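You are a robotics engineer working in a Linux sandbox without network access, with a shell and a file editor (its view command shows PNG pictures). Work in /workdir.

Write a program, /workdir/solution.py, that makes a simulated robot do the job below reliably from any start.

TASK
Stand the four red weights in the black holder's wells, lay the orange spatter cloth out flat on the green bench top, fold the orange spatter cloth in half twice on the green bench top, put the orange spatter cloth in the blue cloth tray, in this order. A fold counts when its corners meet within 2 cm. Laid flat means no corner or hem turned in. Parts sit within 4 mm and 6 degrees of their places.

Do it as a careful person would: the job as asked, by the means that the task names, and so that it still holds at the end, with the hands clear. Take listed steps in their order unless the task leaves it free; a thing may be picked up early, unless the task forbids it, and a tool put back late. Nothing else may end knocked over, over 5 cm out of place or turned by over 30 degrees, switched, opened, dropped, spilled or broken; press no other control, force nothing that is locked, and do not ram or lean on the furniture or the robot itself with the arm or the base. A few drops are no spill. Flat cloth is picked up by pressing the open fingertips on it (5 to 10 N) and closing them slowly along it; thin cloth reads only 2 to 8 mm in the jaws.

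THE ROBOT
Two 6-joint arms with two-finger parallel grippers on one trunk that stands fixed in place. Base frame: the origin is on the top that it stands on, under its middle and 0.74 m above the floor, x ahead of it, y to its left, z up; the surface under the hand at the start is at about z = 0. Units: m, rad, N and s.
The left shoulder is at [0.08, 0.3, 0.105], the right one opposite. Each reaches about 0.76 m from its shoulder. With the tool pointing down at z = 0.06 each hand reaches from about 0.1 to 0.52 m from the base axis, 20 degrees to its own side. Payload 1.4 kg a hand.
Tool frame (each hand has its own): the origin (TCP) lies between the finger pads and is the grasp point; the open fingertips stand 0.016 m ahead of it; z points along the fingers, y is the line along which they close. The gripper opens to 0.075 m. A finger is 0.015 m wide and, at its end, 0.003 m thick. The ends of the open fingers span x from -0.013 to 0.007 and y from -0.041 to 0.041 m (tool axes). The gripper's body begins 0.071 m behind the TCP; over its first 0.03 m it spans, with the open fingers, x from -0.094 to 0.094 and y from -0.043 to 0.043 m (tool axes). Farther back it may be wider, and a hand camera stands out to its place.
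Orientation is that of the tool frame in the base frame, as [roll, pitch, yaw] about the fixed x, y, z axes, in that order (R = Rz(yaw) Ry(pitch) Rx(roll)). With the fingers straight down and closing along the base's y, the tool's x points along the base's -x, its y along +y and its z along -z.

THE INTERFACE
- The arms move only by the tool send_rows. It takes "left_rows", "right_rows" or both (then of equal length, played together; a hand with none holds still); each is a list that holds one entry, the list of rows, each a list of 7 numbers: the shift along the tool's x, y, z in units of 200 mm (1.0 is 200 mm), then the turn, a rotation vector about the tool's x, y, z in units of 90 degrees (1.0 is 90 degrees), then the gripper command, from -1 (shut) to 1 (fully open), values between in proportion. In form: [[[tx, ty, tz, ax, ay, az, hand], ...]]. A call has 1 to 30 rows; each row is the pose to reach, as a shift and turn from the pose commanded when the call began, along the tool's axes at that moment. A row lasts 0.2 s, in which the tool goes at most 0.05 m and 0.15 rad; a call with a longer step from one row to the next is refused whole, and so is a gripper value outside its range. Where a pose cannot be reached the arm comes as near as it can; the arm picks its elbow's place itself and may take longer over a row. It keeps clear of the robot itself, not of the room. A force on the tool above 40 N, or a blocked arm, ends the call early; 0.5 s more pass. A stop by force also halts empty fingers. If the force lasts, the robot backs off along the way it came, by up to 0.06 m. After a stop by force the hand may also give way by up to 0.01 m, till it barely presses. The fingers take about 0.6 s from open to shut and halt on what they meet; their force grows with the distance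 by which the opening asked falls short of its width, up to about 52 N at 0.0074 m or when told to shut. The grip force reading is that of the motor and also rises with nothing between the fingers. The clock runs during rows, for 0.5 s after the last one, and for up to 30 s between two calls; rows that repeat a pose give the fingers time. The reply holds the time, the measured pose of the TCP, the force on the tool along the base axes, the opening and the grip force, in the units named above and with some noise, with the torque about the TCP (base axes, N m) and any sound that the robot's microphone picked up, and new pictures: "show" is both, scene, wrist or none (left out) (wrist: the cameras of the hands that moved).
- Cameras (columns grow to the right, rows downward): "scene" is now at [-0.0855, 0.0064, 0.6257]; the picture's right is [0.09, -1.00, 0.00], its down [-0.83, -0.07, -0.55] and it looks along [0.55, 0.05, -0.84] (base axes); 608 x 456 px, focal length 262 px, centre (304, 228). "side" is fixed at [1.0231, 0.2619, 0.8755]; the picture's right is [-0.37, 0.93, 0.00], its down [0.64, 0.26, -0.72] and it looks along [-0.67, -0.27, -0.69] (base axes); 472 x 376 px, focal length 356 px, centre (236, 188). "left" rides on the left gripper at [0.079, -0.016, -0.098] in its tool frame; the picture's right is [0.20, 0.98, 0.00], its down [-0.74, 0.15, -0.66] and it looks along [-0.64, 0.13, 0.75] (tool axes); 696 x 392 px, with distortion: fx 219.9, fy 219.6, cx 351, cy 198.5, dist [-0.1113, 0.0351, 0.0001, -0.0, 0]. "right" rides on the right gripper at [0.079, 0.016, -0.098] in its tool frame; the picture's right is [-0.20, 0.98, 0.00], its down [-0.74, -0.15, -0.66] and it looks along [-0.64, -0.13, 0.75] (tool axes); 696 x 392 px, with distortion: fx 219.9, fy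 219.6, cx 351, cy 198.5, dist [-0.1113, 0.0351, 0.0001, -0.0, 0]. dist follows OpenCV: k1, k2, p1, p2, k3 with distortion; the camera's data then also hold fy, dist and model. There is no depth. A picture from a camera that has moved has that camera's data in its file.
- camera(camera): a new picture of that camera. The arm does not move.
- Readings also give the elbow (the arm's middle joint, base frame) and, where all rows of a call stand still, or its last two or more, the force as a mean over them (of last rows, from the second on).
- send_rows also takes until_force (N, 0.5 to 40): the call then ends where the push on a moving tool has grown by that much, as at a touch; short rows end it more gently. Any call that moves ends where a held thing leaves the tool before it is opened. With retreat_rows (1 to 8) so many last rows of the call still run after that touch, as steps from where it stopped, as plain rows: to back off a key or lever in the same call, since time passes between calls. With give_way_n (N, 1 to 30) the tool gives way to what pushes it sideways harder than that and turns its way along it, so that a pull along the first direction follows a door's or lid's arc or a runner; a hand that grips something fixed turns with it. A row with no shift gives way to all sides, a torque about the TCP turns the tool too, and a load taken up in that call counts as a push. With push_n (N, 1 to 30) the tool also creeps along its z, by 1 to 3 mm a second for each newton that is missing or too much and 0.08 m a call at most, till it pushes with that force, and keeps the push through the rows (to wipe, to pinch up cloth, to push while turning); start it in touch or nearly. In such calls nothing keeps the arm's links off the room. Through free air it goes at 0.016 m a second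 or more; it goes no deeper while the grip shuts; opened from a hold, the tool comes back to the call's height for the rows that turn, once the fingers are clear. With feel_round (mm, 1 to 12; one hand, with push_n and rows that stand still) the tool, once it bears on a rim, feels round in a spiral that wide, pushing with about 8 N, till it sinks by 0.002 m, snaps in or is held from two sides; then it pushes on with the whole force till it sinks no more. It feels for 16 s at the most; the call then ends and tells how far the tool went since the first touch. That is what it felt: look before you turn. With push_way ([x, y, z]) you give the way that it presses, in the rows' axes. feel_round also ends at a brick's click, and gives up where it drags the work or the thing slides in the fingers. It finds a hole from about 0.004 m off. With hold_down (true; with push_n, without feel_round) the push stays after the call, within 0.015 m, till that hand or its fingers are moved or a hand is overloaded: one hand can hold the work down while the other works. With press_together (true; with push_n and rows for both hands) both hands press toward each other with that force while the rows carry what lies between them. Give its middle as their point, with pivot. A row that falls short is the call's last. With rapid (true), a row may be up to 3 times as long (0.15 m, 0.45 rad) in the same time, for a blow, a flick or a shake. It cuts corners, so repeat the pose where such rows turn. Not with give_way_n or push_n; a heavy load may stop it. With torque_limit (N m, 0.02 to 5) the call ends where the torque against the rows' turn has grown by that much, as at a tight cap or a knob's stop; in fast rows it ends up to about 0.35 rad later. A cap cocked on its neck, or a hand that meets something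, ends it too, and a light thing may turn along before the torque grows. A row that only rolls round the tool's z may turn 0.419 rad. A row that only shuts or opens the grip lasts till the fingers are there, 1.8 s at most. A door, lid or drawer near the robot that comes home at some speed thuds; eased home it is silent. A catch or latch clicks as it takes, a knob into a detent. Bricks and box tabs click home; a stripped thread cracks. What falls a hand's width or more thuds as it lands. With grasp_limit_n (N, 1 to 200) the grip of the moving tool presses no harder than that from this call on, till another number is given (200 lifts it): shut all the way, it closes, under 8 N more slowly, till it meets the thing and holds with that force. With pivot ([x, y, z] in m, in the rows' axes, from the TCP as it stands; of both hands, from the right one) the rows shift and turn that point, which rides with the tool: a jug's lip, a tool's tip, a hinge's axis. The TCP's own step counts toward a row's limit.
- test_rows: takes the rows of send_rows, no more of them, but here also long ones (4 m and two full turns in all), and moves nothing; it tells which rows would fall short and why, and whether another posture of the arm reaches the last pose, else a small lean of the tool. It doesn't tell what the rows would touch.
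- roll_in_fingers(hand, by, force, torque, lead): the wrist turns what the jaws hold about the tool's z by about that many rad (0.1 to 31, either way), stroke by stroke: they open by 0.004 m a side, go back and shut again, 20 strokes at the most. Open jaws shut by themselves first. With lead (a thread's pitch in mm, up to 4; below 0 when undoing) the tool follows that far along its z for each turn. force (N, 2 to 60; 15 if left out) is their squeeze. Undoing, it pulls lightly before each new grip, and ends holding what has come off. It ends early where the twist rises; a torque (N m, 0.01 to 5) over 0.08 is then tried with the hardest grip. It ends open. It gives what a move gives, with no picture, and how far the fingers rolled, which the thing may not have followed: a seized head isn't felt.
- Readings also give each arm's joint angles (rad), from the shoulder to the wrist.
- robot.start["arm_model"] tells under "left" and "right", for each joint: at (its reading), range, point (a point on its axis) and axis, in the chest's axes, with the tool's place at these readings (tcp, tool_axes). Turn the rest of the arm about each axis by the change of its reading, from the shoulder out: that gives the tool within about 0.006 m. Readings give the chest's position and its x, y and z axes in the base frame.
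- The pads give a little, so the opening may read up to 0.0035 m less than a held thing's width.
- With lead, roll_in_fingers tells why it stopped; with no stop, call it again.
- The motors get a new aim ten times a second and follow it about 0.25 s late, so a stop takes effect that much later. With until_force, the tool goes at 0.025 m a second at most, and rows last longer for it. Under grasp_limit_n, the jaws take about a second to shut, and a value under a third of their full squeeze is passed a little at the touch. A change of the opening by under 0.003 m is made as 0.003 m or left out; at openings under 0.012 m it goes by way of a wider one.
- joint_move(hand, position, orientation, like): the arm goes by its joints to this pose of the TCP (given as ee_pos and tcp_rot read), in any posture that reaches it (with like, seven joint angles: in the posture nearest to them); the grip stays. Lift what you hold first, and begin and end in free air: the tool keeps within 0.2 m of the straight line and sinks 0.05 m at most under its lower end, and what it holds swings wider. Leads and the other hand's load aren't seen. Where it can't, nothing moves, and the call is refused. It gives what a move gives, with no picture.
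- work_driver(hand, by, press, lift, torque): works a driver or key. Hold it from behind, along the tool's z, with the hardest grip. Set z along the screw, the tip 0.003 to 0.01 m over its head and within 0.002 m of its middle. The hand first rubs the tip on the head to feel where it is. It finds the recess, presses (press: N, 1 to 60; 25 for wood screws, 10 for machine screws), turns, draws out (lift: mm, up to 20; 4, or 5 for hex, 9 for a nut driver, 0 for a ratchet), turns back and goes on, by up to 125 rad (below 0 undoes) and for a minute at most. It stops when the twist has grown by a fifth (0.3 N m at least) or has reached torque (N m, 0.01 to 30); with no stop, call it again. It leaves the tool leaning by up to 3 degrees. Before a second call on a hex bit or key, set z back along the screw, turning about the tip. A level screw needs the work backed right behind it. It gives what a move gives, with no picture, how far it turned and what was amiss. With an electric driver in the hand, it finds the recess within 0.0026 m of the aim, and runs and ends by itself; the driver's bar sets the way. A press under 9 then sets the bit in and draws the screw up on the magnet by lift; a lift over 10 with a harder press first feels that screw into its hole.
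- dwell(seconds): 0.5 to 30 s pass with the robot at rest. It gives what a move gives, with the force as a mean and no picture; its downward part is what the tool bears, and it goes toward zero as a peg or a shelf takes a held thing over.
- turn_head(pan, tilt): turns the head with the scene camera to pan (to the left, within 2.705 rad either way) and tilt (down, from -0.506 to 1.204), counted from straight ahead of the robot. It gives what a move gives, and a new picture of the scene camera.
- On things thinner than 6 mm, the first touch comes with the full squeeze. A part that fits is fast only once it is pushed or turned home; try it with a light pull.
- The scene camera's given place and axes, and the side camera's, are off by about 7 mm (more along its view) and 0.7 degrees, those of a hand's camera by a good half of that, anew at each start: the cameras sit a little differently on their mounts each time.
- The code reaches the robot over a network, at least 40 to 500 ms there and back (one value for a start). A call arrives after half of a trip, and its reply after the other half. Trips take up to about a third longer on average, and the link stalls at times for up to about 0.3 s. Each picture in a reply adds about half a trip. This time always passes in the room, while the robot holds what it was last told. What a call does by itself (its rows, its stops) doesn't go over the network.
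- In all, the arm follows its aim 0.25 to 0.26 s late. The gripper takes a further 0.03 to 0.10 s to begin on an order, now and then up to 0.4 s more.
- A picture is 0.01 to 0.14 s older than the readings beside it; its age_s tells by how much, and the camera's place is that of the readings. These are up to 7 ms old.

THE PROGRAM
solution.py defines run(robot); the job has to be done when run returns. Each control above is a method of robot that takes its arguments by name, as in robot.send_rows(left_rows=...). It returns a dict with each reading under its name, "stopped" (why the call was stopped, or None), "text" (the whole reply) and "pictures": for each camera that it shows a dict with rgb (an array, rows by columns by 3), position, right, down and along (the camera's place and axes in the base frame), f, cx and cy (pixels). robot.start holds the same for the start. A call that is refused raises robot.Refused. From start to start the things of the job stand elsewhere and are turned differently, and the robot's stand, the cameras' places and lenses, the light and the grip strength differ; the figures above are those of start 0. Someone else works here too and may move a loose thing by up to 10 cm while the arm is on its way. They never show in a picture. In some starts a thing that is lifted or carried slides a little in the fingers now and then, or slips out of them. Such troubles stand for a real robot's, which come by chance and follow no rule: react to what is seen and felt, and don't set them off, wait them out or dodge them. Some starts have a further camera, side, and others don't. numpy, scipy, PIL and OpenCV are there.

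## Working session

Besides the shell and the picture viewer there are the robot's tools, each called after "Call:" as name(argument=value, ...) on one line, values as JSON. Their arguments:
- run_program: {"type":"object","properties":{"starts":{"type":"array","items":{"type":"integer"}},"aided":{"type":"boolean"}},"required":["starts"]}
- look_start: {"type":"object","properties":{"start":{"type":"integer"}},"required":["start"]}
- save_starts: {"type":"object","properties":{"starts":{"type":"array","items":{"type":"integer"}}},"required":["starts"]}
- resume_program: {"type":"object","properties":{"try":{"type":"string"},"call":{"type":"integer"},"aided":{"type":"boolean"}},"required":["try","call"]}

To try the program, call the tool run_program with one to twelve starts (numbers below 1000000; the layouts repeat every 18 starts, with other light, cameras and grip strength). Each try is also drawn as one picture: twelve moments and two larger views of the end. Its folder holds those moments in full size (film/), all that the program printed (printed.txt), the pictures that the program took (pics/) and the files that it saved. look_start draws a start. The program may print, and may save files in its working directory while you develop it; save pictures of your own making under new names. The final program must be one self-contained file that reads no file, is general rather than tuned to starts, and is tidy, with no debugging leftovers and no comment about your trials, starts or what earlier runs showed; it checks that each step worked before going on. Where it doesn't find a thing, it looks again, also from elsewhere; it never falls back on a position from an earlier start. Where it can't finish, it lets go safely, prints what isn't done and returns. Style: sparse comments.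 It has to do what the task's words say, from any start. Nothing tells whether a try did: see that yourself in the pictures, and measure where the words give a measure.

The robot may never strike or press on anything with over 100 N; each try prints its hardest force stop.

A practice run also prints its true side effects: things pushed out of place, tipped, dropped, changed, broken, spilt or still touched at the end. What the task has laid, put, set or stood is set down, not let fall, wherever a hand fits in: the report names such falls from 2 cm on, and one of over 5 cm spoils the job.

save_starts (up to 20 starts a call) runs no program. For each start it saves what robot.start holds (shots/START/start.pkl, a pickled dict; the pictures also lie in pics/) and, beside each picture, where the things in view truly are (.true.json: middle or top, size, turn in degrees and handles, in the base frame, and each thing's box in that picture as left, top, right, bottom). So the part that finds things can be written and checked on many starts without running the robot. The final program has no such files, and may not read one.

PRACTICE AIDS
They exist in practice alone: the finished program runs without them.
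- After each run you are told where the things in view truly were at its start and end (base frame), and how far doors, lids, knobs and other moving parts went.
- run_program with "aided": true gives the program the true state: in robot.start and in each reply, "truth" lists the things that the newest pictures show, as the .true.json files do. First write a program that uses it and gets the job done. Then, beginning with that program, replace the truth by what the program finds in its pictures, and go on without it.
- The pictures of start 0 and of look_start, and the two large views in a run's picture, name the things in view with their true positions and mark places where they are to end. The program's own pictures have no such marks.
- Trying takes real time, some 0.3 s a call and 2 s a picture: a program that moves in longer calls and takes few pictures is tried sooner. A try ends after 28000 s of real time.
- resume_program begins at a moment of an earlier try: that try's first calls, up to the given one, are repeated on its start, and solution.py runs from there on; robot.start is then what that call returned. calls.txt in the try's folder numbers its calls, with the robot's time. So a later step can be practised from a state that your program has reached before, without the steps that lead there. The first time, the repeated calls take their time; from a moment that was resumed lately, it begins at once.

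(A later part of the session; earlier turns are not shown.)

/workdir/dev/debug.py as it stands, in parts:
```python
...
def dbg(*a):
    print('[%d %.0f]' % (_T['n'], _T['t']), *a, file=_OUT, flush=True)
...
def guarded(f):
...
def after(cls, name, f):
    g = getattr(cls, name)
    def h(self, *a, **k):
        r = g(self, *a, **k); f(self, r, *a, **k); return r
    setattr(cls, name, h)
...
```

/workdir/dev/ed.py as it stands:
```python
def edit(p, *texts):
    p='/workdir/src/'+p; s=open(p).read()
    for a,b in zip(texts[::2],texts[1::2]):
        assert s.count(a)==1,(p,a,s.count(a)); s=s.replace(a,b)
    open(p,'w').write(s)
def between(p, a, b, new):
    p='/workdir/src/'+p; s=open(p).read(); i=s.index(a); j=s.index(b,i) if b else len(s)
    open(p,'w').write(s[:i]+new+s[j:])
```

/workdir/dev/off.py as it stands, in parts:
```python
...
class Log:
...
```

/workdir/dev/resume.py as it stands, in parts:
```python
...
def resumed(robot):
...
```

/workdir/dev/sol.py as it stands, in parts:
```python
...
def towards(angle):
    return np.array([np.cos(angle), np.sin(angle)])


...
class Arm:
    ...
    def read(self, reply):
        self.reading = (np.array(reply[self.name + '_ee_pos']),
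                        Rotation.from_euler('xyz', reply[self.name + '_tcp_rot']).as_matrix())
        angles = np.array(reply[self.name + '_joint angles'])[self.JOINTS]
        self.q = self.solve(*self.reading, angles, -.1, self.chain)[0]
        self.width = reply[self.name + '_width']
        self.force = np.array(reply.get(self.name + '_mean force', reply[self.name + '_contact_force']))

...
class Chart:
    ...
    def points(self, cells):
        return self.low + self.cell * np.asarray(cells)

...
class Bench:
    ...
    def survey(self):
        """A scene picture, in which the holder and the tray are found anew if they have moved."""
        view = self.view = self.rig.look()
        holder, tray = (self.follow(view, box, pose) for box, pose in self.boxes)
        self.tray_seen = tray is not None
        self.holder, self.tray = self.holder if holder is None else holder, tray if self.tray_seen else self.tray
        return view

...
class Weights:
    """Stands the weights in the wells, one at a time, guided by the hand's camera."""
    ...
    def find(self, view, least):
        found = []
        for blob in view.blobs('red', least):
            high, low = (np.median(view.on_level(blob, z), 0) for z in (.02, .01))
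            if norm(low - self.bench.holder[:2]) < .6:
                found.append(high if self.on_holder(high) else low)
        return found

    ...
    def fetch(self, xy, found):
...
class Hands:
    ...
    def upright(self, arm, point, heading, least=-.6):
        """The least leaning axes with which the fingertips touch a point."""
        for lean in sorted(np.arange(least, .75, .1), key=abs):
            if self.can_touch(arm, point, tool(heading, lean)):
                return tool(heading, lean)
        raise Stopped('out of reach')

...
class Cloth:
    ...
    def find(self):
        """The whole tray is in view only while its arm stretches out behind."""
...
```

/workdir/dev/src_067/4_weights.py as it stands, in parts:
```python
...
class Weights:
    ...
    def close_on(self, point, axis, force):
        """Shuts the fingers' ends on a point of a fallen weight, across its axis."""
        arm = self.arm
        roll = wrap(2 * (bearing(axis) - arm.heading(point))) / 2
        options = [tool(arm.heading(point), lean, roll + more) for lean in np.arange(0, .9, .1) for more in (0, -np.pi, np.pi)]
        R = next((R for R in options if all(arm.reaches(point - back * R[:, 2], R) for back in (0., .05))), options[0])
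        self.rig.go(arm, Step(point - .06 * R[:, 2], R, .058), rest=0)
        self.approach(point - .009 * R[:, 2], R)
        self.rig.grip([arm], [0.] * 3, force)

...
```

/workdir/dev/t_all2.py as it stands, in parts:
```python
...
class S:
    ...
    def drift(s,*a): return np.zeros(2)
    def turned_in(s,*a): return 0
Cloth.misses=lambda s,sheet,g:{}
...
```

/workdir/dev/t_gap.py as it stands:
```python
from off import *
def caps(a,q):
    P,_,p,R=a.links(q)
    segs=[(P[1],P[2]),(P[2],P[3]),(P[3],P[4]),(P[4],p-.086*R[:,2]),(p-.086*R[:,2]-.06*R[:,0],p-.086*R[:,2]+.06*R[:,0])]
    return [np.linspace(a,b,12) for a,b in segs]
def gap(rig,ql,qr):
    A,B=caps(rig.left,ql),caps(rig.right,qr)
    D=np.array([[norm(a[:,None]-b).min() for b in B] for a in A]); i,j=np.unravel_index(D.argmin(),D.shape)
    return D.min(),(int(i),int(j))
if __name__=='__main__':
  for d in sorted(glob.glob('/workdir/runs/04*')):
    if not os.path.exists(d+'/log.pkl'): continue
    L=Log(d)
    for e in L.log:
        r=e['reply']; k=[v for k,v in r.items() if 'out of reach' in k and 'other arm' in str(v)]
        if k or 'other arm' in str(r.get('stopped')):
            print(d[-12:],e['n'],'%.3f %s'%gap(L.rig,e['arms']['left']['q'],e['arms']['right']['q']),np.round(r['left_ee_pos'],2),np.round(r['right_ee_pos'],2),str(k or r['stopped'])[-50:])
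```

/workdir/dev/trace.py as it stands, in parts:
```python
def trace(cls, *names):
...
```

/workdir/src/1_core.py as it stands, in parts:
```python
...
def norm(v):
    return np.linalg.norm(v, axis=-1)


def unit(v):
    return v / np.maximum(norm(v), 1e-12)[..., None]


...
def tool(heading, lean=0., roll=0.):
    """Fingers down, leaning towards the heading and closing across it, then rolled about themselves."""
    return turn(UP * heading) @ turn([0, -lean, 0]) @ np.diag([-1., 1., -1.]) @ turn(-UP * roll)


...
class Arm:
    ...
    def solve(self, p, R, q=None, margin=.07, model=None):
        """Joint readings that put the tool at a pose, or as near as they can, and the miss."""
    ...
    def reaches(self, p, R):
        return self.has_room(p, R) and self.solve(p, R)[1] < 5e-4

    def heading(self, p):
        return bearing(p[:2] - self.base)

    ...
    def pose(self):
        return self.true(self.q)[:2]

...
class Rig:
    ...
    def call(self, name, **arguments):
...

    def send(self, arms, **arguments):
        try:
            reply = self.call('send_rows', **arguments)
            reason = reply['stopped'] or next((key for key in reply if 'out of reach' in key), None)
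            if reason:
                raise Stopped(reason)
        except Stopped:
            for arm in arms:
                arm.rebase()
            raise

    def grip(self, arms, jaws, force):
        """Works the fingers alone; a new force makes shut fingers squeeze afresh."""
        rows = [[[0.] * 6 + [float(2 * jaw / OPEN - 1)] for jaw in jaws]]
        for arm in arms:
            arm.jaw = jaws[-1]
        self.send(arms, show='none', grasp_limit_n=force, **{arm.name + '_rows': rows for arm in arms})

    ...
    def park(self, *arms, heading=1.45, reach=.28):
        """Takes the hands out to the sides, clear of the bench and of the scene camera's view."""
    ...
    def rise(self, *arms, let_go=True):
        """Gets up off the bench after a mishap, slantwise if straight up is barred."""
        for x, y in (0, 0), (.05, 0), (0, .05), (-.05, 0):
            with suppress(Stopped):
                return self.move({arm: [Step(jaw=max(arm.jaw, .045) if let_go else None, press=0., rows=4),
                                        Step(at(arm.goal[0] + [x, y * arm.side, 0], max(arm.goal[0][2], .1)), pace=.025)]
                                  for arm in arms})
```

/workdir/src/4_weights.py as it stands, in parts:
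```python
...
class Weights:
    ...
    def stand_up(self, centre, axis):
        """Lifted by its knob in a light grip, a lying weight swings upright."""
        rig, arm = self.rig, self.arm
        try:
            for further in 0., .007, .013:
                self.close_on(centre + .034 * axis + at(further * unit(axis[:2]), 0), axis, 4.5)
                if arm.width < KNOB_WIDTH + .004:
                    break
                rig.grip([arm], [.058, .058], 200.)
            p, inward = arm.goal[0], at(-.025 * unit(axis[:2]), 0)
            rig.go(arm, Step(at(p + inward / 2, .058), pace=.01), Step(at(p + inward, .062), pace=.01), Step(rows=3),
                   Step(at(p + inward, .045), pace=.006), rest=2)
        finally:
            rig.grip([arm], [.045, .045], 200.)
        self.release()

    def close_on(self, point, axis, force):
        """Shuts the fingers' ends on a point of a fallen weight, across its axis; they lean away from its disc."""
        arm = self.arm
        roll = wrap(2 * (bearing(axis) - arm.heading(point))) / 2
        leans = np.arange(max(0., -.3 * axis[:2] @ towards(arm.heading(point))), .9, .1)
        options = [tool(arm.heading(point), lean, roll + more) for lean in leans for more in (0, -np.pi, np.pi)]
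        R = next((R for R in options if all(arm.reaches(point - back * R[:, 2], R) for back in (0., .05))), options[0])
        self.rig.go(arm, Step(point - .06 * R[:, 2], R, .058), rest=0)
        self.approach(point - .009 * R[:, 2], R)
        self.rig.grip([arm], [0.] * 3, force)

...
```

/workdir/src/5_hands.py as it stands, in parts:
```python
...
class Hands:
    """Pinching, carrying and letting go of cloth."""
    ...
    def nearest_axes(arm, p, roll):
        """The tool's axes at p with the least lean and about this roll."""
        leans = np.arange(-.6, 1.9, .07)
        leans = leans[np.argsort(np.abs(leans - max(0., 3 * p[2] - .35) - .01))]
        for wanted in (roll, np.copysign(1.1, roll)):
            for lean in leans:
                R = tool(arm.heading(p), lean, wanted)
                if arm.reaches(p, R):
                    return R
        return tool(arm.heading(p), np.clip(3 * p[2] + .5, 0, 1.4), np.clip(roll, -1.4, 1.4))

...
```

```bash
cd /workdir; awk -F'[][ ]' '$2>=250 && $2<=290' runs/067_start191/dbg.txt | grep -v " fit " | cut -c1-230; python3 - <<'E'
import pickle
L=pickle.load(open('/workdir/runs/067_start191/log.pkl','rb'))['log']
for e in L:
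    if 254<=e['n']<=264: r=e['reply']; print(e['n'],e['name'],e['kw'],r.get('right_joint angles'),r.get('right_ee_pos'),r.get('right_width'),r.get('right_contact_force'),e['arms']['right']['goal_q'].round(2))
E
```

```text
[250 703]    held [('right', 0.0028)]
[250 703] > let_go [right] 
[255 724]    true take_apex [[0.285, -0.216, 0.002], [0.418, -0.103, 0.001], [0.261, 0.213, 0.102], [0.394, -0.109, 0.003]]
[255 724] > take [. 0.04 0.0028] 
[256 730]    PINCH right [ 0.3977 -0.0908] head 0.62 z [ 0.  0. -1.] [0.168 0.024 0.334 0.019]
[257 734]    PRESSED right jaw 0.040 miss [ 2.8 -0.8]
[261 742] REACH right row 1 (row 1: the arm can't take that pose from this posture; short by 0.0 m and 0.07 rad)
[261 742] !! Stopped right hand out of reach, approached as far as the arm can
[263 746] SHORT right goal [ 0.3985 -0.0902  0.041 ] is [ 0.3934 -0.0919  0.0211]
[263 746]    held [('right', 0.0398)]
[263 746] !! Stopped the cloth is not in the fingers
[263 746]    held [('left', 0.0025)]
[263 746] RECOVER the cloth is not in the fingers
[264 748] SHORT right goal [ 0.3985 -0.0902  0.1   ] is [ 0.3943 -0.1003  0.0609]
[265 754] SHORT right goal [ 0.0936 -0.578   0.14  ] is [ 0.0879 -0.5915  0.0988]
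[267 755]    true take_apex [[0.286, -0.221, 0.002], [0.419, -0.103, 0.001], [0.259, 0.213, 0.102], [0.395, -0.109, 0.003]]
[267 755] > take [. 0.03 0.0028] 
[268 760]    PINCH right [ 0.3872 -0.0943] head -0.32 z [ 0.  0. -1.] [0.162 0.033 0.333 0.017]
[269 764]    PRESSED right jaw 0.030 miss [ 1.9 -1.4]
[273 776] REACH right row 1 (row 1: the arm can't take that pose from this posture; short by 0.0 m and 0.07 rad)
[273 776] !! Stopped right hand out of reach, approached as far as the arm can
[275 779] SHORT right goal [ 0.3881 -0.0946  0.041 ] is [ 0.3837 -0.0998  0.0214]
[275 779]    held [('right', 0.0297)]
[275 779] !! Stopped the cloth is not in the fingers
[275 779]    held [('left', 0.0025)]
[275 779] RECOVER the cloth is not in the fingers
[276 782] SHORT right goal [ 0.3881 -0.0946  0.1   ] is [ 0.3811 -0.1051  0.0578]
[277 787] SHORT right goal [ 0.0936 -0.578   0.14  ] is [ 0.0877 -0.5928  0.1029]
[279 788]    true take_apex [[0.288, -0.227, 0.002], [0.42, -0.103, 0.001], [0.258, 0.213, 0.101], [0.397, -0.113, 0.003]]
[279 788] > take [. 0.024 0.0028] 
[280 794]    PINCH right [ 0.3905 -0.0871] head 0.53 z [ 0.  0. -1.] [0.173 0.034 0.328 0.027]
[281 797]    PRESSED right jaw 0.024 miss [ 2.5 -1.5]
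[285 804] REACH right row 1 (row 1: the arm can't take that pose from this posture; short by 0.0 m and 0.07 rad)
[285 804] !! Stopped right hand out of reach, approached as far as the arm can
[287 807] SHORT right goal [ 0.3914 -0.0866  0.041 ] is [ 0.3881 -0.0888  0.0217]
[287 807]    held [('right', 0.0235)]
[287 807] !! Stopped the cloth is not in the fingers
[287 807]    held [('left', 0.0025)]
[287 807] RECOVER the cloth is not in the fingers
[288 815] SHORT right goal [ 0.3914 -0.0866  0.1   ] is [ 0.3845 -0.0957  0.0573]
[289 820] SHORT right goal [ 0.0936 -0.578   0.14  ] is [ 0.0869 -0.5896  0.0972]
254 joint_move {'hand': 'right', 'position': [0.08165913700736774, -0.5993439555212678, 0.14205643169866095], 'orientation': [3.127432184404432, 0.2650527422231461, 1.7079453103026825], 'like': [-1.5064941747724656, 0.031199121502489942, 0.0, 1.7133442048824956, 1.1335422729762648, 1.537675045399815, -0.07036397311992669]} [-1.504, 0.024, 0.0, 1.731, 1.117, 1.543, -0.075] [0.0814, -0.5994, 0.1397] 0.0549 [-0.3, 2.5, -2.4] [-1.51  0.03  1.71  1.13  1.54 -0.07]
255 camera {'camera': 'scene'} None None None None [-1.51  0.03  1.71  1.13  1.54 -0.07]
256 send_rows {'show': 'wrist'} [0.644, 0.592, 0.0, 1.288, 1.197, 1.545, 0.003] [0.3697, -0.0621, 0.0644] 0.075 [3.1, 2.5, 0.6] [0.64 0.6  1.29 1.2  1.55 0.  ]
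257 send_rows {'show': 'none'} [0.597, 0.646, 0.0, 1.395, 1.038, 1.545, -0.037] [0.3858, -0.0751, 0.0161] 0.0403 [-0.6, 0.8, 14.7] [ 0.59  0.66  1.39  1.03  1.55 -0.04]
258 send_rows {'show': 'none', 'grasp_limit_n': 200.0} [0.597, 0.646, 0.0, 1.395, 1.042, 1.529, -0.04] [0.3841, -0.074, 0.0159] 0.0151 [1.2, 2.0, 15.5] [ 0.59  0.66  1.39  1.03  1.55 -0.04]
259 send_rows {'show': 'none', 'grasp_limit_n': 40.0} [0.595, 0.646, 0.0, 1.395, 1.044, 1.531, -0.04] [0.3836, -0.0746, 0.0159] 0.0028 [-1.0, 0.8, 15.7] [ 0.59  0.66  1.39  1.03  1.55 -0.04]
260 send_rows {'show': 'none', 'grasp_limit_n': 45.0} [0.595, 0.646, 0.0, 1.395, 1.044, 1.531, -0.04] [0.3836, -0.0746, 0.0159] 0.0028 [0.2, 1.1, 15.5] [ 0.59  0.66  1.39  1.03  1.55 -0.04]
261 send_rows {'show': 'none', 'grasp_limit_n': 200.0} [0.599, 0.641, 0.0, 1.389, 1.052, 1.529, -0.04] [0.3828, -0.0737, 0.0195] 0.0196 [-0.1, 0.9, 1.2] [ 0.59  0.66  1.39  1.03  1.55 -0.04]
262 send_rows {'show': 'none'} [0.593, 0.613, 0.0, 1.475, 0.97, 1.529, -0.042] [0.381, -0.0775, 0.009] 0.0395 [-1.0, 3.2, 30.1] [ 0.59  0.66  1.39  1.03  1.55 -0.04]
263 send_rows {'show': 'none'} [0.59, 0.583, 0.0, 1.48, 0.967, 1.531, -0.042] [0.3837, -0.0775, 0.019] 0.0398 [-2.8, 0.4, 4.7] [ 0.59  0.64  1.32  1.12  1.55 -0.04]
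264 send_rows {'show': 'none'} [0.579, 0.588, 0.0, 1.319, 1.168, 1.548, -0.058] [0.3853, -0.0857, 0.0579] 0.0456 [-3.5, -1.8, -1.6] [ 0.59  0.63  1.09  1.35  1.55 -0.04]
```

```bash
cd /workdir; awk -F'[][ ]' '$2>=207 && $2<=218' runs/067_start193/dbg.txt | grep -v " fit " | cut -c1-230;  awk -F'[][ ]' '$2>=56 && $2<=190' runs/067_start196/dbg.txt | grep -v " fit \|held\|PRESSED" | cut -c1-200 | head -120
```

```text
[207 588]    TRAYAT [0.2956 0.4936 0.3339] [0.295, 0.495, 0.004]
[207 588]    TRUE [[0.522, -0.189, 0.005], [0.523, -0.185, 0.001], [0.518, 0.224, 0.001], [0.517, 0.224, 0.005]] 0.51 gaps [  4   6 409 409 413 413]
[207 588]    SHEET c [0.4168 0.0157] yaw 0.01 d [0.212 0.212] w [0.418  0.4182] flaw 0.0053 area 0.518
[207 588] > turn_strip [.] 
[207 588] > slide [.] 
[210 605] REACH left  row 11 (row 11: the arm would meet the other arm; short by 0.004 m and 0.0 rad)
[210 605] !! Stopped left hand out of reach, approached as far as the arm can
[210 605] > set_down [] 
[210 605] RECOVER left hand out of reach, approached as far as the arm can
[211 607] REACH right row 1 (row 1: the arm would meet the other arm; short by 0.01 m and 0.035 rad)
[211 607] !! Stopped right hand out of reach, approached as far as the arm can
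[212 608] REACH left  row 5 (row 5: the arm would meet the other arm; short by 0.014 m and 0.035 rad)
[212 608] !! Stopped left hand out of reach, approached as far as the arm can
[217 619]    TRAYAT [0.2956 0.4936 0.3339] [0.295, 0.495, 0.004]
[217 619]    TRUE [[0.567, 0.162, 0.004], [0.563, 0.164, 0.001], [0.153, 0.159, 0.001], [0.153, 0.158, 0.005]] 0.51 gaps [  4   5 410 410 414 414]
[217 619]    SHEET c [0.3605 0.0571] yaw 0.01 d [0.4168 0.4187] w [0.2067 0.2081] flaw 0.0044 area 0.517
[217 619] > turn_strip [.] 
[217 619] < turn_strip False
[217 619] > fold [.] 
[56 151]    TRAYAT [0.3182 0.4573 0.0361] [0.318, 0.458, 0.004]
[56 151]    TRUE [[0.245, -0.031, 0.001], [0.344, 0.072, 0.002], [0.155, 0.233, 0.001], [0.251, -0.006, 0.033]] 0.19 gaps [ 41 125 143 248 260 279]
[56 151]    SHEET c [0.2616 0.1145] yaw 0.14 d [0.1454 0.1367] w [0.2755 0.3045] flaw 0.0424 area 0.200
[56 151] > spread [.] 
[56 151] > open_corners [.] 
[56 151] < open_corners [None None]
[56 151]    ROUTE tip
[56 151] > take_opposite [. None] 
[56 151] > take_tip [.] 
[56 151] > take [.] 
[58 162]    PINCH left [ 0.2682 -0.0034] head -2.19 z [ 0.  0. -1.] [0.036 0.107 0.262 0.017]
[64 175] < take_tip left
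[64 175] > take_far_end [left] 
[66 181] SHORT left goal [ 0.382  -0.0997  0.52  ] is [ 0.3851 -0.1072  0.5003]
[69 190]    true take_far_end [[0.475, 0.43, 0.126], [0.393, 0.189, 0.001], [0.506, 0.11, 0.001], [0.475, 0.438, 0.166]]
[69 190] > take [.] 
[71 198]    PINCH right [0.4034 0.148 ] head 1.23 z [ 0.1605  0.4517 -0.8776] [0.292 0.043 0.11  0.299]
[72 202] SHORT right goal [0.4029 0.1466 0.0174] is [0.4052 0.1566 0.027 ]
[77 212] > stretch [0.362 0.0002827 0.34] 
[83 222] < stretch 0.4167
[84 222]    true stretch 0.417 [[0.382, 0.21, 0.299], [0.366, -0.06, 0.119], [0.373, -0.157, 0.228], [0.371, 0.218, 0.332]] 0.12
[84 222] > let_go [left] 
[86 230] > take_far_end [right] 
[88 237] SHORT right goal [0.422  0.1003 0.52  ] is [0.4258 0.1044 0.506 ]
[90 242]    true take_far_end [[0.308, -0.085, 0.005], [0.487, -0.309, 0.001], [0.494, -0.48, 0.047], [0.5, -0.111, 0.006]]
[90 242] > take [.] 
[91 249]    PINCH left [ 0.3595 -0.092 ] head -0.68 z [ 0.2301 -0.1854 -0.9553] [0.052 0.252 0.411 0.142]
[97 262] > stretch [0.362 0.0002827 0.34] 
[102 271] < stretch 0.461
[103 271]    true stretch 0.461 [[0.355, 0.248, 0.344], [0.373, -0.058, 0.14], [0.385, -0.259, 0.209], [0.376, 0.039, 0.074]] 0.13
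[103 271] > let_go [right] 
[106 282] > take_far_end [left] 
[108 289] SHORT left goal [ 0.382  -0.0997  0.52  ] is [ 0.386  -0.1064  0.5016]
[110 294]    true take_far_end [[0.465, 0.442, 0.19], [0.366, 0.198, 0.001], [0.483, -0.048, 0.003], [0.423, 0.27, 0.001]]
[110 294] > take [.] 
[112 303]    PINCH right [ 0.4872 -0.0113] head 1.71 z [-0.0642  0.4751 -0.8776] [0.454 0.242 0.037 0.289]
[118 317] > stretch [0.362 0.0002827 0.34] 
[122 325] < stretch 0.4982
[123 325]    true stretch 0.498 [[0.352, 0.265, 0.346], [0.364, 0.015, 0.072], [0.342, -0.275, 0.334], [0.358, 0.037, 0.091]] 0.17
[123 325] < take_opposite [left 0.4982]
[123 325] > take_apex [left 0.4982] 
[126 336] > let_go [right] 
[130 357]    true take_apex [[0.243, 0.286, 0.113], [0.454, 0.027, 0.013], [0.254, -0.087, 0.038], [0.449, 0.052, 0.002]]
[130 357] > take [. 0.04 0.0028] 
[131 364]    PINCH right [0.4488 0.0334] head 1.00 z [ 0.1601  0.2484 -0.9553] [0.326 0.008 0.229 0.019]
[137 377] !! Stopped the cloth is not in the fingers
[137 377] RECOVER the cloth is not in the fingers
[140 386]    true take_apex [[0.242, 0.286, 0.113], [0.463, 0.031, 0.008], [0.267, -0.083, 0.035], [0.465, 0.058, 0.005]]
[140 386] > take [. 0.03 0.0028] 
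[141 393]    PINCH right [0.4326 0.0328] head -0.17 z [ 0.3838 -0.0662 -0.9211] [0.317 0.03  0.202 0.041]
[147 404] !! Stopped the cloth is not in the fingers
[147 404] RECOVER the cloth is not in the fingers
[150 412]    true take_apex [[0.241, 0.286, 0.112], [0.476, 0.047, 0.008], [0.294, -0.074, 0.031], [0.475, 0.074, 0.006]]
[150 412] > take [. 0.024 0.0028] 
[151 420]    PINCH right [0.4739 0.0548] head 0.69 z [ 0.2996  0.2487 -0.9211] [0.328 0.008 0.221 0.019]
[157 431] !! Stopped the cloth is not in the fingers
[157 431] RECOVER the cloth is not in the fingers
[160 441]    true take_apex [[0.241, 0.287, 0.112], [0.484, 0.053, 0.009], [0.296, -0.067, 0.027], [0.482, 0.082, 0.003]]
[160 441] > take [. 0.03 0.0028] 
[161 448]    PINCH right [0.4767 0.0582] head 0.65 z [ 0.3098  0.236  -0.9211] [0.328 0.009 0.22  0.024]
[166 459] > stretch [0.342 0.0002827 0.42] 
[170 468] SHORT left goal [0.342  0.1879 0.42  ] is [0.3428 0.1741 0.4174]
[170 468] SHORT right goal [ 0.342  -0.1873  0.42  ] is [ 0.335  -0.1747  0.4215]
[170 468] < stretch 0.3489
[171 468]    true stretch 0.349 [[0.333, 0.186, 0.42], [0.342, -0.164, 0.405], [0.294, -0.191, 0.055], [0.354, -0.176, 0.416]] 0.14
[171 468] > lay_out [0.3439] 
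[174 477]    true lay_out [[0.649, 0.18, 0.031], [0.663, -0.17, 0.008], [0.287, -0.199, 0.011], [0.682, -0.161, 0.023]]
[174 477]    hem [ 346  370  398  412  430  446  466  488  508  530  556 1000 1000] area 0.27
[177 489]    true lay_out [[0.632, 0.182, 0.036], [0.639, -0.17, 0.013], [0.264, -0.196, 0.011], [0.659, -0.16, 0.027]]
[177 489]    hem [ 320  340  360  382  402  424  438  464  484  506  534  558 1000] area 0.31
[180 501]    true lay_out [[0.607, 0.178, 0.039], [0.615, -0.169, 0.009], [0.24, -0.207, 0.011], [0.635, -0.161, 0.019]]
[180 501]    hem [302 324 344 364 382 400 420 440 460 482 506 530 556] area 0.36
[180 501] !! Stopped the cloth has not opened
[180 501] > set_down [] 
[180 501] RECOVER the cloth has not opened
[184 520] > let_go [left] 
[189 538]    TRAYAT [0.3182 0.4573 0.0361] [0.318, 0.458, 0.004]
[189 538]    TRUE [[0.25, 0.083, 0.001], [0.416, -0.01, 0.002], [0.303, -0.186, 0.012], [0.429, -0.004, 0.001]] 0.21 gaps [ 14 190 199 209 222 274]
[189 538]    SHEET c [ 0.3351 -0.0205] yaw 0.56 d [0.2174 0.221 ] w [0.2665 0.2554] flaw 0.1102 area 0.215
[189 538] > spread [.] 
[189 538] > open_corners [.] 
[189 538] < open_corners [None None]
[189 538]    ROUTE tip
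[189 538] > take_opposite [. None] 
[189 538] > take_tip [.] 
[189 538] > take [.] 
```

```bash
cd /workdir/dev; cat > t_tmp.py <<'E'
from ed import *
edit('1_core.py',
'''    def send(self, arms, **arguments):
        try:
            reply = self.call('send_rows', **arguments)
            reason = reply['stopped'] or next((key for key in reply if 'out of reach' in key), None)
''','''    def send(self, arms, moving=True, **arguments):
        try:
            reply = self.call('send_rows', **arguments)
            reason = reply['stopped'] or next((key for key in reply if moving and 'out of reach' in key), None)
''',
"self.send(arms, show='none', grasp_limit_n=force,", "self.send(arms, False, show='none', grasp_limit_n=force,")
edit('5_hands.py',
'''        """The tool's axes at p with the least lean and about this roll."""''', '''        """The tool's axes at p with the least lean and about this roll, and some reach to spare if possible."""''',
'''        for wanted in (roll, np.copysign(1.1, roll)):
            for lean in leans:
                R = tool(arm.heading(p), lean, wanted)
                if arm.reaches(p, R):
''','''        for spare, wanted in (.012, roll), (0., roll), (0., np.copysign(1.1, roll)):
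            for lean in leans:
                R = tool(arm.heading(p), lean, wanted)
                if arm.reaches(p, R) and arm.reaches(p + spare * unit(p - arm.points[1]), R):
''')
E
python3 t_tmp.py; ./build.sh; cat > e_rw.py <<'E'
trace(Weights, 'stand_up', 'move_aside', 'close_on')
after(Weights, 'close_on', lambda w, r, *a: dbg('   WIDTH', w.arm.width, w.arm.pose[0], w.arm.pose[1][:, 2]))
def _rw(robot):
    rig, bench = resumed(robot)
    for a in rig.arms: a.adrift = False
    w = Weights(rig, bench)
    for k in range(2):
        rig.park(*rig.arms); found = w.find(bench.survey(), 20)
        xy = min(found, key=lambda p: norm(p - [.25, -.2]))
        try: w.fetch(xy, found)
        except Stopped: rig.rise(w.arm)
run = guarded(_rw)
E
cat > t_tmp.py <<'E'
from t_gap import *
L=Log('/workdir/runs/067_start191'); rig=L.rig
print(rig.left.points[:3])
def old(arm,p,roll):
    leans = np.arange(-.6, 1.9, .07)
    leans = leans[np.argsort(np.abs(leans - max(0., 3 * p[2] - .35) - .01))]
    for wanted in (roll, np.copysign(1.1, roll)):
        for lean in leans:
            R = tool(arm.heading(p), lean, wanted)
            if arm.reaches(p, R): return R
    return tool(arm.heading(p), np.clip(3 * p[2] + .5, 0, 1.4), np.clip(roll, -1.4, 1.4))
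a=rig.right
for p in [(.58,-.31,.28),(.58,-.31,.19),(.625,-.25,.28),(.625,-.25,.19),(.56,-.25,.33),(.36,-.18,.435),(.25,-.18,.44),(.3,-.18,.33),(.45,-.18,.2),(.58,-.18,.08),(.62,-.18,.05),(.66,-.18,.035),(.42,.1,.52),(.38,-.1,.52),(.5,-.42,.18),(.34,-.25,.42)]:
    p=np.array(p); A,B=old(a,p,1.4),Hands.nearest_axes(a,p,1.4)
    print(p,'lean %.2f -> %.2f'%(np.arccos(-A[2,2]),np.arccos(-B[2,2])),a.solve(p,A)[0][2:4].round(2),a.solve(p,B)[0][2:4].round(2))
E
python3 t_tmp.py; python3 t_all.py 0 6 11; python3 resume.py 067_start192 28 dev/trace.py dev/e_all.py dev/e_rw.py
```

```text
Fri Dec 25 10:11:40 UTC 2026
[[0.0599 0.3    0.064 ]
 [0.0799 0.2998 0.1049]
 [0.1918 0.2986 0.344 ]]
[ 0.58 -0.31  0.28] lean 0.73 -> 0.73 [0.74 1.15] [0.74 1.15]
[ 0.58 -0.31  0.19] lean 0.45 -> 0.52 [0.63 1.33] [0.88 1.14]
[ 0.625 -0.25   0.28 ] lean 0.87 -> 0.87 [0.74 0.94] [0.74 0.94]
[ 0.625 -0.25   0.19 ] lean 0.59 -> 0.66 [0.52 1.2 ] [0.82 0.98]
[ 0.56 -0.25  0.33] lean 0.80 -> 0.87 [0.57 1.26] [0.85 1.05]
[ 0.36  -0.18   0.435] lean 0.94 -> 1.01 [0.84 1.42] [1.02 1.27]
[ 0.25 -0.18  0.44] lean 1.08 -> 1.08 [1.2  1.37] [1.2  1.37]
[ 0.3  -0.18  0.33] lean 0.66 -> 0.66 [1.38 1.41] [1.38 1.41]
[ 0.45 -0.18  0.2 ] lean 0.24 -> 0.31 [1.05 1.45] [1.18 1.33]
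[ 0.58 -0.18  0.08] lean 0.24 -> 0.31 [0.53 1.37] [0.82 1.15]
[ 0.62 -0.18  0.05] lean 0.38 -> 0.38 [0.7  1.06] [0.7  1.06]
[ 0.66  -0.18   0.035] lean 0.52 -> 0.52 [0.72 0.85] [0.72 0.85]
[0.42 0.1  0.52] lean 1.57 -> 1.64 [0.61 0.55] [0.84 0.35]
[ 0.38 -0.1   0.52] lean 1.29 -> 1.36 [0.62 1.16] [0.88 0.95]
[ 0.5  -0.42  0.18] lean 0.31 -> 0.31 [0.97 1.34] [0.97 1.34]
[ 0.34 -0.25  0.42] lean 0.94 -> 0.94 [1.08 1.37] [1.08 1.37]
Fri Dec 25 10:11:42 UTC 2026Traceback (most recent call last):
  File "/workdir/dev/t_all.py", line 50, in <module>
    do('F1',lambda:c.fold(S(c.place,0,(.41,.41))))
    ~~^^^^^^^^^^^^^^^^^^^^^^^^^^^^^^^^^^^^^^^^^^^^
  File "/workdir/dev/t_all.py", line 46, in do
    try: f(); out.append(n+info[0]+(' gap %.3f%s'%G[0] if G[0][0]<.135 else '')+(' MISS %.3f'%worst[0] if worst[0]>.002 else ''))
         ~^^
  File "/workdir/dev/t_all.py", line 50, in <lambda>
    do('F1',lambda:c.fold(S(c.place,0,(.41,.41))))
                   ~~~~~~^^^^^^^^^^^^^^^^^^^^^^^^
  File "/workdir/dev/sol.py", line 1741, in fold
    elif self.is_flat(sheet, views):
         ~~~~~~~~~~~~^^^^^^^^^^^^^^
  File "/workdir/dev/sol.py", line 1758, in is_flat
    return all(missing < limits) and sheet.flaw < limits[1] - .001
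                                     ^^^^^^^^^^
AttributeError: 'S' object has no attribute 'flaw'
```

```bash
cd /workdir/dev; sed -i 's/    def turned_in(s,\*a): return 0/    flaw=0\n    def turned_in(s,*a): return 0/' t_all.py; python3 t_all.py 0 6 11; cat t_all2.py | tail -25; head -c 300 ../solution.py; tail -12 ../solution.py
```

```text
0 | back l(-155,110)h-0.0..-0.0 l0.0 r(-155,-110)h-0.0..-0.0 l0.0 | F1 | turn l(120,0)h0.2..-1.4 l0.5 r(-130,-0)h1.4..-0.1 l0.4 | room 0.027 | F2 gap 0.118(4, 4) | line l(0,0)h-0.0..-1.6 l0.3 | stow 3s
6 | back l(-130,110)h-0.0..-0.0 l0.2 r(-155,-110)h-0.0..-0.0 l0.0 | F1 | turn r(100,-0)h-0.5..1.1 l0.7 l(-130,0)h-0.9..0.6 l0.4 | room 0.000 | F2 gap 0.118(4, 4) | line l(0,0)h0.4..-0.9 l0.0 | stow 4s
11 | back l(-155,160)h-0.0..-0.0 l0.0 r(-155,-60)h-0.0..-0.0 l0.0 | F1 | turn l(120,0)h0.1..-1.5 l0.3 r(-130,-0)h0.9..-0.7 l0.4 | room -0.015 | F2 gap 0.118(4, 4) | line l(0,0)h-0.1..-1.6 l0.1 | stow 2s
Cloth.take=take
Cloth.take_second=lambda *a:True
for k in map(int,sys.argv[1:]) if sys.argv[1:] else range(18):
    b=Bench(rig); b.holder,b.tray,b.edge=np.array(LAY[k]['holder']),np.array(LAY[k]['tray']),LAY[k]['far']-.005; b.holder_arm,b.tray_arm=rig.right,rig.left; b.survey=lambda:None
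    for a in rig.arms: a.obstacles=b.obstacles
    c=Cloth(rig,b); out=['%d y%.3f'%(k,c.place[1])]; t=time.time(); CEN[0]=c.place+[.005,0]; p=FP()
    def do(n,f,park=True):
        if park: rig.park(*rig.arms)
        worst[0]=0; info[0]=''; G[0]=(1,0)
        try: f(); out.append(n+info[0]+(' gap %.3f%s'%G[0] if G[0][0]<.135 else '')+(' MISS %.3f'%worst[0] if worst[0]>.002 else ''))
        except Stopped as e: out.append(n+' !'+str(e))
    for ahead in 1,-1:
        for arm in rig.arms:
            o=rig.other(arm)
            if c.apex_arm(arm) is not o: continue
            d={a:c.grip_near(a,t_,p.inward(t_),True) for a,w in((arm,ahead),(o,-ahead)) for t_ in [p.corner([w,a.side])[0]]}
            if max(g.cost for g in d.values())>3: out.append('x'); continue
            do('diag%d%s'%(ahead,arm.name[0]),lambda:c.take_opposite(p,d)); do('apex',lambda:c.take_apex(arm,.5),False)
    do('back',lambda:[rig.park(rig.left,heading=h+.6,reach=.37) for h in(1.45,1.,1.9)])
    for arm in rig.arms:
        def f():
            pt=b.tray[:2] if arm.side>0 else c.place
            c.take({arm:c.grip_near(arm,pt,towards(0.),False)}); c.take_far_end(arm)
        do('hang'+arm.name[0],f)
    print(' | '.join(out),'%.0fs'%(time.time()-t),flush=True)
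"""Stands the weights in the holder, then spreads the cloth, folds it twice and lays it in the tray."""
import copy
import itertools
from collections import namedtuple
from contextlib import suppress
from functools import partial

import cv2
import numpy as np
from scipy.ndimage import map_coordinattrace(Weights, 'stand_up', 'move_aside', 'close_on')
after(Weights, 'close_on', lambda w, r, *a: dbg('   WIDTH', w.arm.width, w.arm.pose[0], w.arm.pose[1][:, 2]))
def _rw(robot):
    rig, bench = resumed(robot)
    for a in rig.arms: a.adrift = False
    w = Weights(rig, bench)
    for k in range(2):
        rig.park(*rig.arms); found = w.find(bench.survey(), 20)
        xy = min(found, key=lambda p: norm(p - [.25, -.2]))
        try: w.fetch(xy, found)
        except Stopped: rig.rise(w.arm)
run = guarded(_rw)
```

Call:
resume_program(try="067_start192", call=28, aided=true)

```text
start 192: the program ran to its end; ended at 106 s after 17 calls; force stops 0; side effects: none; picture: runs/068_start192/film.png
truly, at the start (base frame, m): red cloth weight middle [0.287, -0.183, 0.023], turned -47.0 degrees; red cloth weight middle [0.46, -0.298, 0.023], turned -112.0 degrees; red cloth weight middle [0.432, -0.422, 0.023], turned 33.0 degrees; red cloth weight middle [0.525, -0.345, 0.023], turned 94.0 degrees; orange spatter cloth middle [0.381, -0.002, 0.025], its own corners [[0.43, -0.107, 0.001], [0.451, 0.032, 0.002], [0.224, 0.051, 0.004], [0.426, -0.097, 0.007]], 18% lying open; green bench top top [0.235, 0.05, 0.0], turned 90.0 degrees; cloth tray top [0.334, 0.397, 0.004], turned 115.0 degrees; blue cloth tray middle [0.334, 0.397, 0.015], turned 115.0 degrees
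truly, at the end (base frame, m): red cloth weight middle [0.236, -0.199, 0.017], turned -43.0 degrees; red cloth weight middle [0.46, -0.298, 0.023], turned -112.0 degrees; red cloth weight middle [0.432, -0.422, 0.023], turned 33.0 degrees; red cloth weight middle [0.525, -0.345, 0.023], turned 94.0 degrees; orange spatter cloth middle [0.381, -0.002, 0.025], its own corners [[0.43, -0.107, 0.001], [0.451, 0.032, 0.002], [0.224, 0.051, 0.004], [0.426, -0.097, 0.007]], 18% lying open; green bench top top [0.235, 0.05, 0.0], turned 90.0 degrees; cloth tray top [0.334, 0.397, 0.004], turned 115.0 degrees; blue cloth tray middle [0.334, 0.397, 0.015], turned 115.0 degrees
```

```bash
cd /workdir; cat runs/068_start192/dbg.txt | cut -c1-220; cat runs/068_start192/printed.txt; ls runs/068_start192/film
```

```text
[29 0]    true resumed [[0.43, -0.107, 0.001], [0.451, 0.032, 0.002], [0.224, 0.051, 0.004], [0.426, -0.097, 0.007]]
[30 0]   fit [ 0.3098 -0.3113  0.0036] [80]
[30 0]   fit [0.334  0.3964 0.4272] [75]
[30 0] > fetch [[ 0.2548 -0.1975] [[ 0.5221 -0.3446] [ 0.4578 -0.2974] [ 0.4294 -0.4217] [ 0.2548 -0.1975]]] 
[31 82]   fit [ 0.2531 -0.1971  0.0029] [7]
[31 82] > stand_up [[ 0.2498 -0.1983  0.0221] [-0.8852 -0.3519 -0.3043]] 
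[31 82] > close_on [[ 0.2197 -0.2102  0.0118] [-0.8852 -0.3519 -0.3043] 4.5] 
[33 84] REACH right row 1 (row 1: the arm would meet the robot's body; short by 0.008 m and 0.0 rad)
[33 84] !! Stopped right hand out of reach, approached as far as the arm can
[34 86] RECOVER right hand out of reach, approached as far as the arm can
[35 86] REACH right row 1 (row 1: the arm would meet the robot's body; short by 0.005 m and 0.0 rad)
[35 86] !! Stopped right hand out of reach, approached as far as the arm can
[39 94]   fit [ 0.3098 -0.3114  0.0037] [80]
[39 94]   fit [0.3339 0.3964 0.4279] [75]
[39 94] > fetch [[ 0.2548 -0.1971] [[ 0.5221 -0.3445] [ 0.4578 -0.2974] [ 0.4294 -0.4215] [ 0.2548 -0.1971]]] 
[40 100]   fit [ 0.253  -0.197   0.0029] [7]
[40 100] > stand_up [[ 0.2498 -0.1979  0.0221] [-0.8852 -0.3519 -0.3043]] 
[40 100] > close_on [[ 0.2197 -0.2099  0.0118] [-0.8852 -0.3519 -0.3043] 4.5] 
[42 102] REACH right row 1 (row 1: the arm would meet the robot's body; short by 0.008 m and 0.0 rad)
[42 102] !! Stopped right hand out of reach, approached as far as the arm can
[43 103] RECOVER right hand out of reach, approached as far as the arm can
[44 104] REACH right row 1 (row 1: the arm would meet the robot's body; short by 0.005 m and 0.0 rad)
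[44 104] !! Stopped right hand out of reach, approached as far as the arm can
[45 106] real 58
00_0s.png
01_12s.png
02_28s.png
03_41s.png
04_54s.png
05_65s.png
06_75s.png
07_76s.png
08_82s.png
09_94s.png
10_100s.png
11_106s.png
```

```bash
cd /workdir/dev; cat > t_tmp.py <<'E'
from ed import *
edit('4_weights.py',
 '''across its axis; they lean away from its disc."""''','''across its axis."""''',
 '''        leans = np.arange(max(0., -.3 * axis[:2] @ towards(arm.heading(point))), .9, .1)
        options = [tool(arm.heading(point), lean, roll + more) for lean in leans for more in (0, -np.pi, np.pi)]
''','''        options = [tool(arm.heading(point), lean, roll + more) for lean in np.arange(0, .9, .1) for more in (0, -np.pi, np.pi)]
''',
'''        """Lifted by its knob in a light grip, a lying weight swings upright."""''','''        """Lifted by its knob in a light grip, a lying weight swings upright; a wide grip has caught the disc."""''')
E
python3 t_tmp.py; python3 resume.py 067_start192 28 dev/trace.py dev/e_all.py dev/e_rw.py
```

```text
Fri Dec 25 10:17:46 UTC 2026
```

Call:
resume_program(try="067_start192", call=28, aided=true)

```text
start 192: the program ran to its end; ended at 128 s after 24 calls; force stops 0; side effects: none; picture: runs/069_start192/film.png
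truly, at the start (base frame, m): red cloth weight middle [0.287, -0.183, 0.023], turned -47.0 degrees; red cloth weight middle [0.46, -0.298, 0.023], turned -112.0 degrees; red cloth weight middle [0.432, -0.422, 0.023], turned 33.0 degrees; red cloth weight middle [0.525, -0.345, 0.023], turned 94.0 degrees; orange spatter cloth middle [0.381, -0.002, 0.025], its own corners [[0.43, -0.107, 0.001], [0.451, 0.032, 0.002], [0.224, 0.051, 0.004], [0.426, -0.097, 0.007]], 18% lying open; green bench top top [0.235, 0.05, 0.0], turned 90.0 degrees; cloth tray top [0.334, 0.397, 0.004], turned 115.0 degrees; blue cloth tray middle [0.334, 0.397, 0.015], turned 115.0 degrees
truly, at the end (base frame, m): red cloth weight middle [0.272, -0.274, 0.028], turned -138.0 degrees; red cloth weight middle [0.46, -0.298, 0.023], turned -112.0 degrees; red cloth weight middle [0.432, -0.422, 0.023], turned 33.0 degrees; red cloth weight middle [0.525, -0.345, 0.023], turned 94.0 degrees; orange spatter cloth middle [0.381, -0.002, 0.025], its own corners [[0.43, -0.107, 0.001], [0.451, 0.032, 0.002], [0.224, 0.051, 0.004], [0.426, -0.097, 0.007]], 18% lying open; green bench top top [0.235, 0.05, 0.0], turned 90.0 degrees; cloth tray top [0.334, 0.397, 0.004], turned 115.0 degrees; blue cloth tray middle [0.334, 0.397, 0.015], turned 115.0 degrees
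```

```bash
cd /workdir; cat runs/069_start192/dbg.txt | cut -c1-220; cat runs/069_start192/printed.txt
```

```text
[29 0]    true resumed [[0.43, -0.107, 0.001], [0.451, 0.032, 0.002], [0.224, 0.051, 0.004], [0.426, -0.097, 0.007]]
[30 0]   fit [ 0.3098 -0.3113  0.0031] [80]
[30 0]   fit [0.334  0.3964 0.4276] [75]
[30 0] > fetch [[ 0.2548 -0.1975] [[ 0.5221 -0.3445] [ 0.4578 -0.2974] [ 0.4294 -0.4215] [ 0.2548 -0.1975]]] 
[31 82]   fit [ 0.259  -0.1931  0.0033] [6]
[31 82] > stand_up [[ 0.2498 -0.1983  0.0221] [-0.8852 -0.3519 -0.3043]] 
[31 82] > close_on [[ 0.2197 -0.2102  0.0118] [-0.8852 -0.3519 -0.3043] 4.5] 
[34 88]    WIDTH 0.0345 [ 0.2188 -0.2092  0.0201] [-0.0014  0.007  -1.    ]
[35 89] > close_on [[ 0.2132 -0.2128  0.0118] [-0.8852 -0.3519 -0.3043] 4.5] 
[38 95]    WIDTH 0.0217 [ 0.2104 -0.2132  0.02  ] [-0.0117  0.0007 -0.9999]
[39 97] STOPPED stopped in row 7 (right hand): the held thing left the tool; the commanded pose is now the measured one
[39 97] !! Stopped stopped in row 7 (right hand): the held thing left the tool; the commanded pose is now the measured one
[40 99] RECOVER stopped in row 7 (right hand): the held thing left the tool; the commanded pose is now the measured one
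[44 106]   fit [ 0.3098 -0.3113  0.0031] [80]
[44 106]   fit [0.334  0.3964 0.4273] [75]
[44 106] > fetch [[ 0.2704 -0.174 ] [[ 0.5222 -0.3448] [ 0.4578 -0.2977] [ 0.4294 -0.4215] [ 0.2704 -0.174 ]]] 
[45 112]   fit [ 0.2766 -0.1796 -0.0001] [18]
[48 118] > seat [3] 
[49 121]   fit [ 0.3103 -0.3138 -0.0007  0.0004] [49]
[49 121]   fit [ 0.2728 -0.275   0.0239] [18]
[50 123]   fit [ 0.3102 -0.3135 -0.0005  0.0006] [50]
[50 123]   fit [ 0.2744 -0.2778  0.0219] [19]
[52 128] > check [view 3] 
[52 128]   fit [ 0.3091 -0.3131  0.0025  0.0006] [51]
[52 128]   fit [ 0.2727 -0.2774] [21]
[52 128] < check True
[52 128] real 104
```

```bash
cd /workdir/dev; cat > t_tmp.py <<'E'
import re,glob,ast,numpy as np,pickle,time
rows=[]
for d in sorted(glob.glob('/workdir/runs/0[56]*')):
    try: lines=open(d+'/dbg.txt').read().split('\n')
    except: continue
    act='';C=None
    for l in lines:
        m=re.match(r'\[(\d+) (\d+)\]\s+(.*)',l)
        if not m: continue
        n,t,s=m.groups()
        if s.startswith('> ') and s.split()[1] in('lay_fold','stow','line_up','spread','fold_again'): act=s.split()[1]
        elif s.startswith('TRUE'):
            C=np.array(ast.literal_eval(s[s.index('[['):s.index(']]')+2]))
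        elif s.startswith('SHEET') and C is not None:
            g=np.linalg.norm(C[:,None]-C,axis=2).max(); f=[float(x) for x in re.findall(r'-?\d*\.\d*',s)]
            if g<.08 and act in('lay_fold','stow','line_up','fold_again'): rows.append((act,int(1000*g),d[-12:],n,np.round(1000*np.array(f[3:8])).astype(int).tolist(),'yaw',f[2]))
            C=None
for r in sorted(rows): print(*r)
L=pickle.load(open('/workdir/runs/069_start192/log.pkl','rb'))['log']; print(L[-1]['wall'],time.time())
E
python3 t_tmp.py; grep -n "CLOTH_SIDE =" ../src/*
```

```text
lay_fold 6 061_start181 257 [208, 200, 209, 207, 5] yaw 0.04
lay_fold 8 061_start174 195 [209, 202, 213, 204, 7] yaw 0.0
lay_fold 10 050_start144 182 [208, 207, 213, 203, 5] yaw 0.01
lay_fold 11 055_start162 260 [210, 209, 211, 208, 7] yaw 0.05
lay_fold 11 055_start164 152 [213, 210, 213, 208, 6] yaw 0.04
lay_fold 19 055_start158 156 [210, 204, 211, 202, 8] yaw 0.07
lay_fold 20 055_start166 194 [199, 203, 221, 201, 16] yaw 0.02
lay_fold 22 061_start169 283 [202, 212, 213, 207, 9] yaw -0.07
lay_fold 23 061_start170 165 [208, 216, 213, 207, 10] yaw -0.06
lay_fold 24 061_start175 212 [207, 217, 208, 208, 12] yaw 0.05
lay_fold 27 055_start156 153 [209, 221, 210, 204, 6] yaw -0.05
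lay_fold 27 055_start163 212 [204, 213, 220, 206, 5] yaw 0.11
lay_fold 33 055_start159 225 [206, 221, 209, 201, 8] yaw 0.03
lay_fold 35 061_start183 178 [223, 204, 221, 199, 12] yaw 0.0
lay_fold 36 055_start161 309 [216, 213, 206, 203, 11] yaw -0.0
lay_fold 37 055_start160 214 [203, 218, 225, 204, 15] yaw 0.0
lay_fold 44 050_start151 205 [211, 215, 235, 206, 24] yaw 0.02
lay_fold 46 050_start152 262 [206, 238, 220, 207, 26] yaw -0.05
lay_fold 47 050_start149 220 [231, 208, 216, 191, 23] yaw 0.05
line_up 6 061_start181 269 [211, 210, 210, 215, 9] yaw 0.07
line_up 7 061_start174 200 [218, 210, 208, 203, 7] yaw 0.46
line_up 7 061_start181 264 [211, 210, 210, 214, 9] yaw 0.19
line_up 9 057_start144 203 [209, 210, 202, 215, 6] yaw 0.08
line_up 10 050_start144 191 [216, 208, 216, 200, 6] yaw 0.08
line_up 10 057_start144 198 [220, 204, 203, 213, 4] yaw 0.09
line_up 11 050_start144 187 [216, 207, 213, 203, 7] yaw 0.41
line_up 11 055_start162 265 [207, 204, 209, 216, 7] yaw 0.1
line_up 11 055_start164 156 [215, 213, 215, 210, 7] yaw 0.15
line_up 11 056_start144 198 [220, 203, 203, 213, 4] yaw 0.13
line_up 14 060_start144 213 [223, 195, 221, 193, 10] yaw 0.1
line_up 16 052_start144 217 [220, 199, 214, 202, 12] yaw 0.02
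line_up 18 054_start144 223 [220, 201, 215, 199, 11] yaw 0.01
line_up 19 055_start158 162 [209, 206, 211, 212, 6] yaw -0.25
line_up 20 059_start144 221 [232, 200, 184, 174, 12] yaw 0.05
line_up 22 061_start169 290 [216, 210, 222, 196, 12] yaw 0.15
line_up 23 053_start144 220 [219, 202, 217, 204, 12] yaw 0.03
line_up 24 061_start170 172 [209, 211, 228, 207, 9] yaw -0.32
line_up 25 061_start175 217 [210, 215, 221, 197, 13] yaw 0.37
line_up 36 055_start161 314 [209, 180, 214, 225, 12] yaw -0.21
line_up 49 058_start144 225 [227, 183, 194, 218, 15] yaw -0.13
line_up 57 055_start158 207 [205, 193, 182, 188, 18] yaw -0.41
line_up 57 055_start158 209 [206, 193, 181, 188, 18] yaw -0.41
line_up 59 055_start158 191 [216, 206, 174, 175, 14] yaw -0.4
line_up 59 055_start158 193 [215, 206, 174, 175, 14] yaw -0.4
line_up 63 055_start158 187 [212, 205, 197, 195, 15] yaw -0.38
stow 5 061_start181 287 [205, 152, 207, 209, 10] yaw -0.11
stow 9 061_start174 220 [218, 196, 219, 199, 10] yaw 0.46
stow 17 050_start144 205 [214, 206, 189, 184, 7] yaw -0.05
stow 19 051_start144 222 [219, 199, 217, 204, 12] yaw 0.01
stow 25 055_start164 177 [215, 224, 217, 204, 58] yaw 0.09
stow 32 055_start162 284 [213, 203, 212, 212, 12] yaw 0.0
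stow 57 055_start158 205 [205, 193, 182, 188, 14] yaw -0.41
stow 61 055_start158 183 [217, 204, 213, 204, 15] yaw -0.39
1798194002.4966848 1798194040.5158393
../src/2_vision.py:102:CLOTH_SIDE = .41
```

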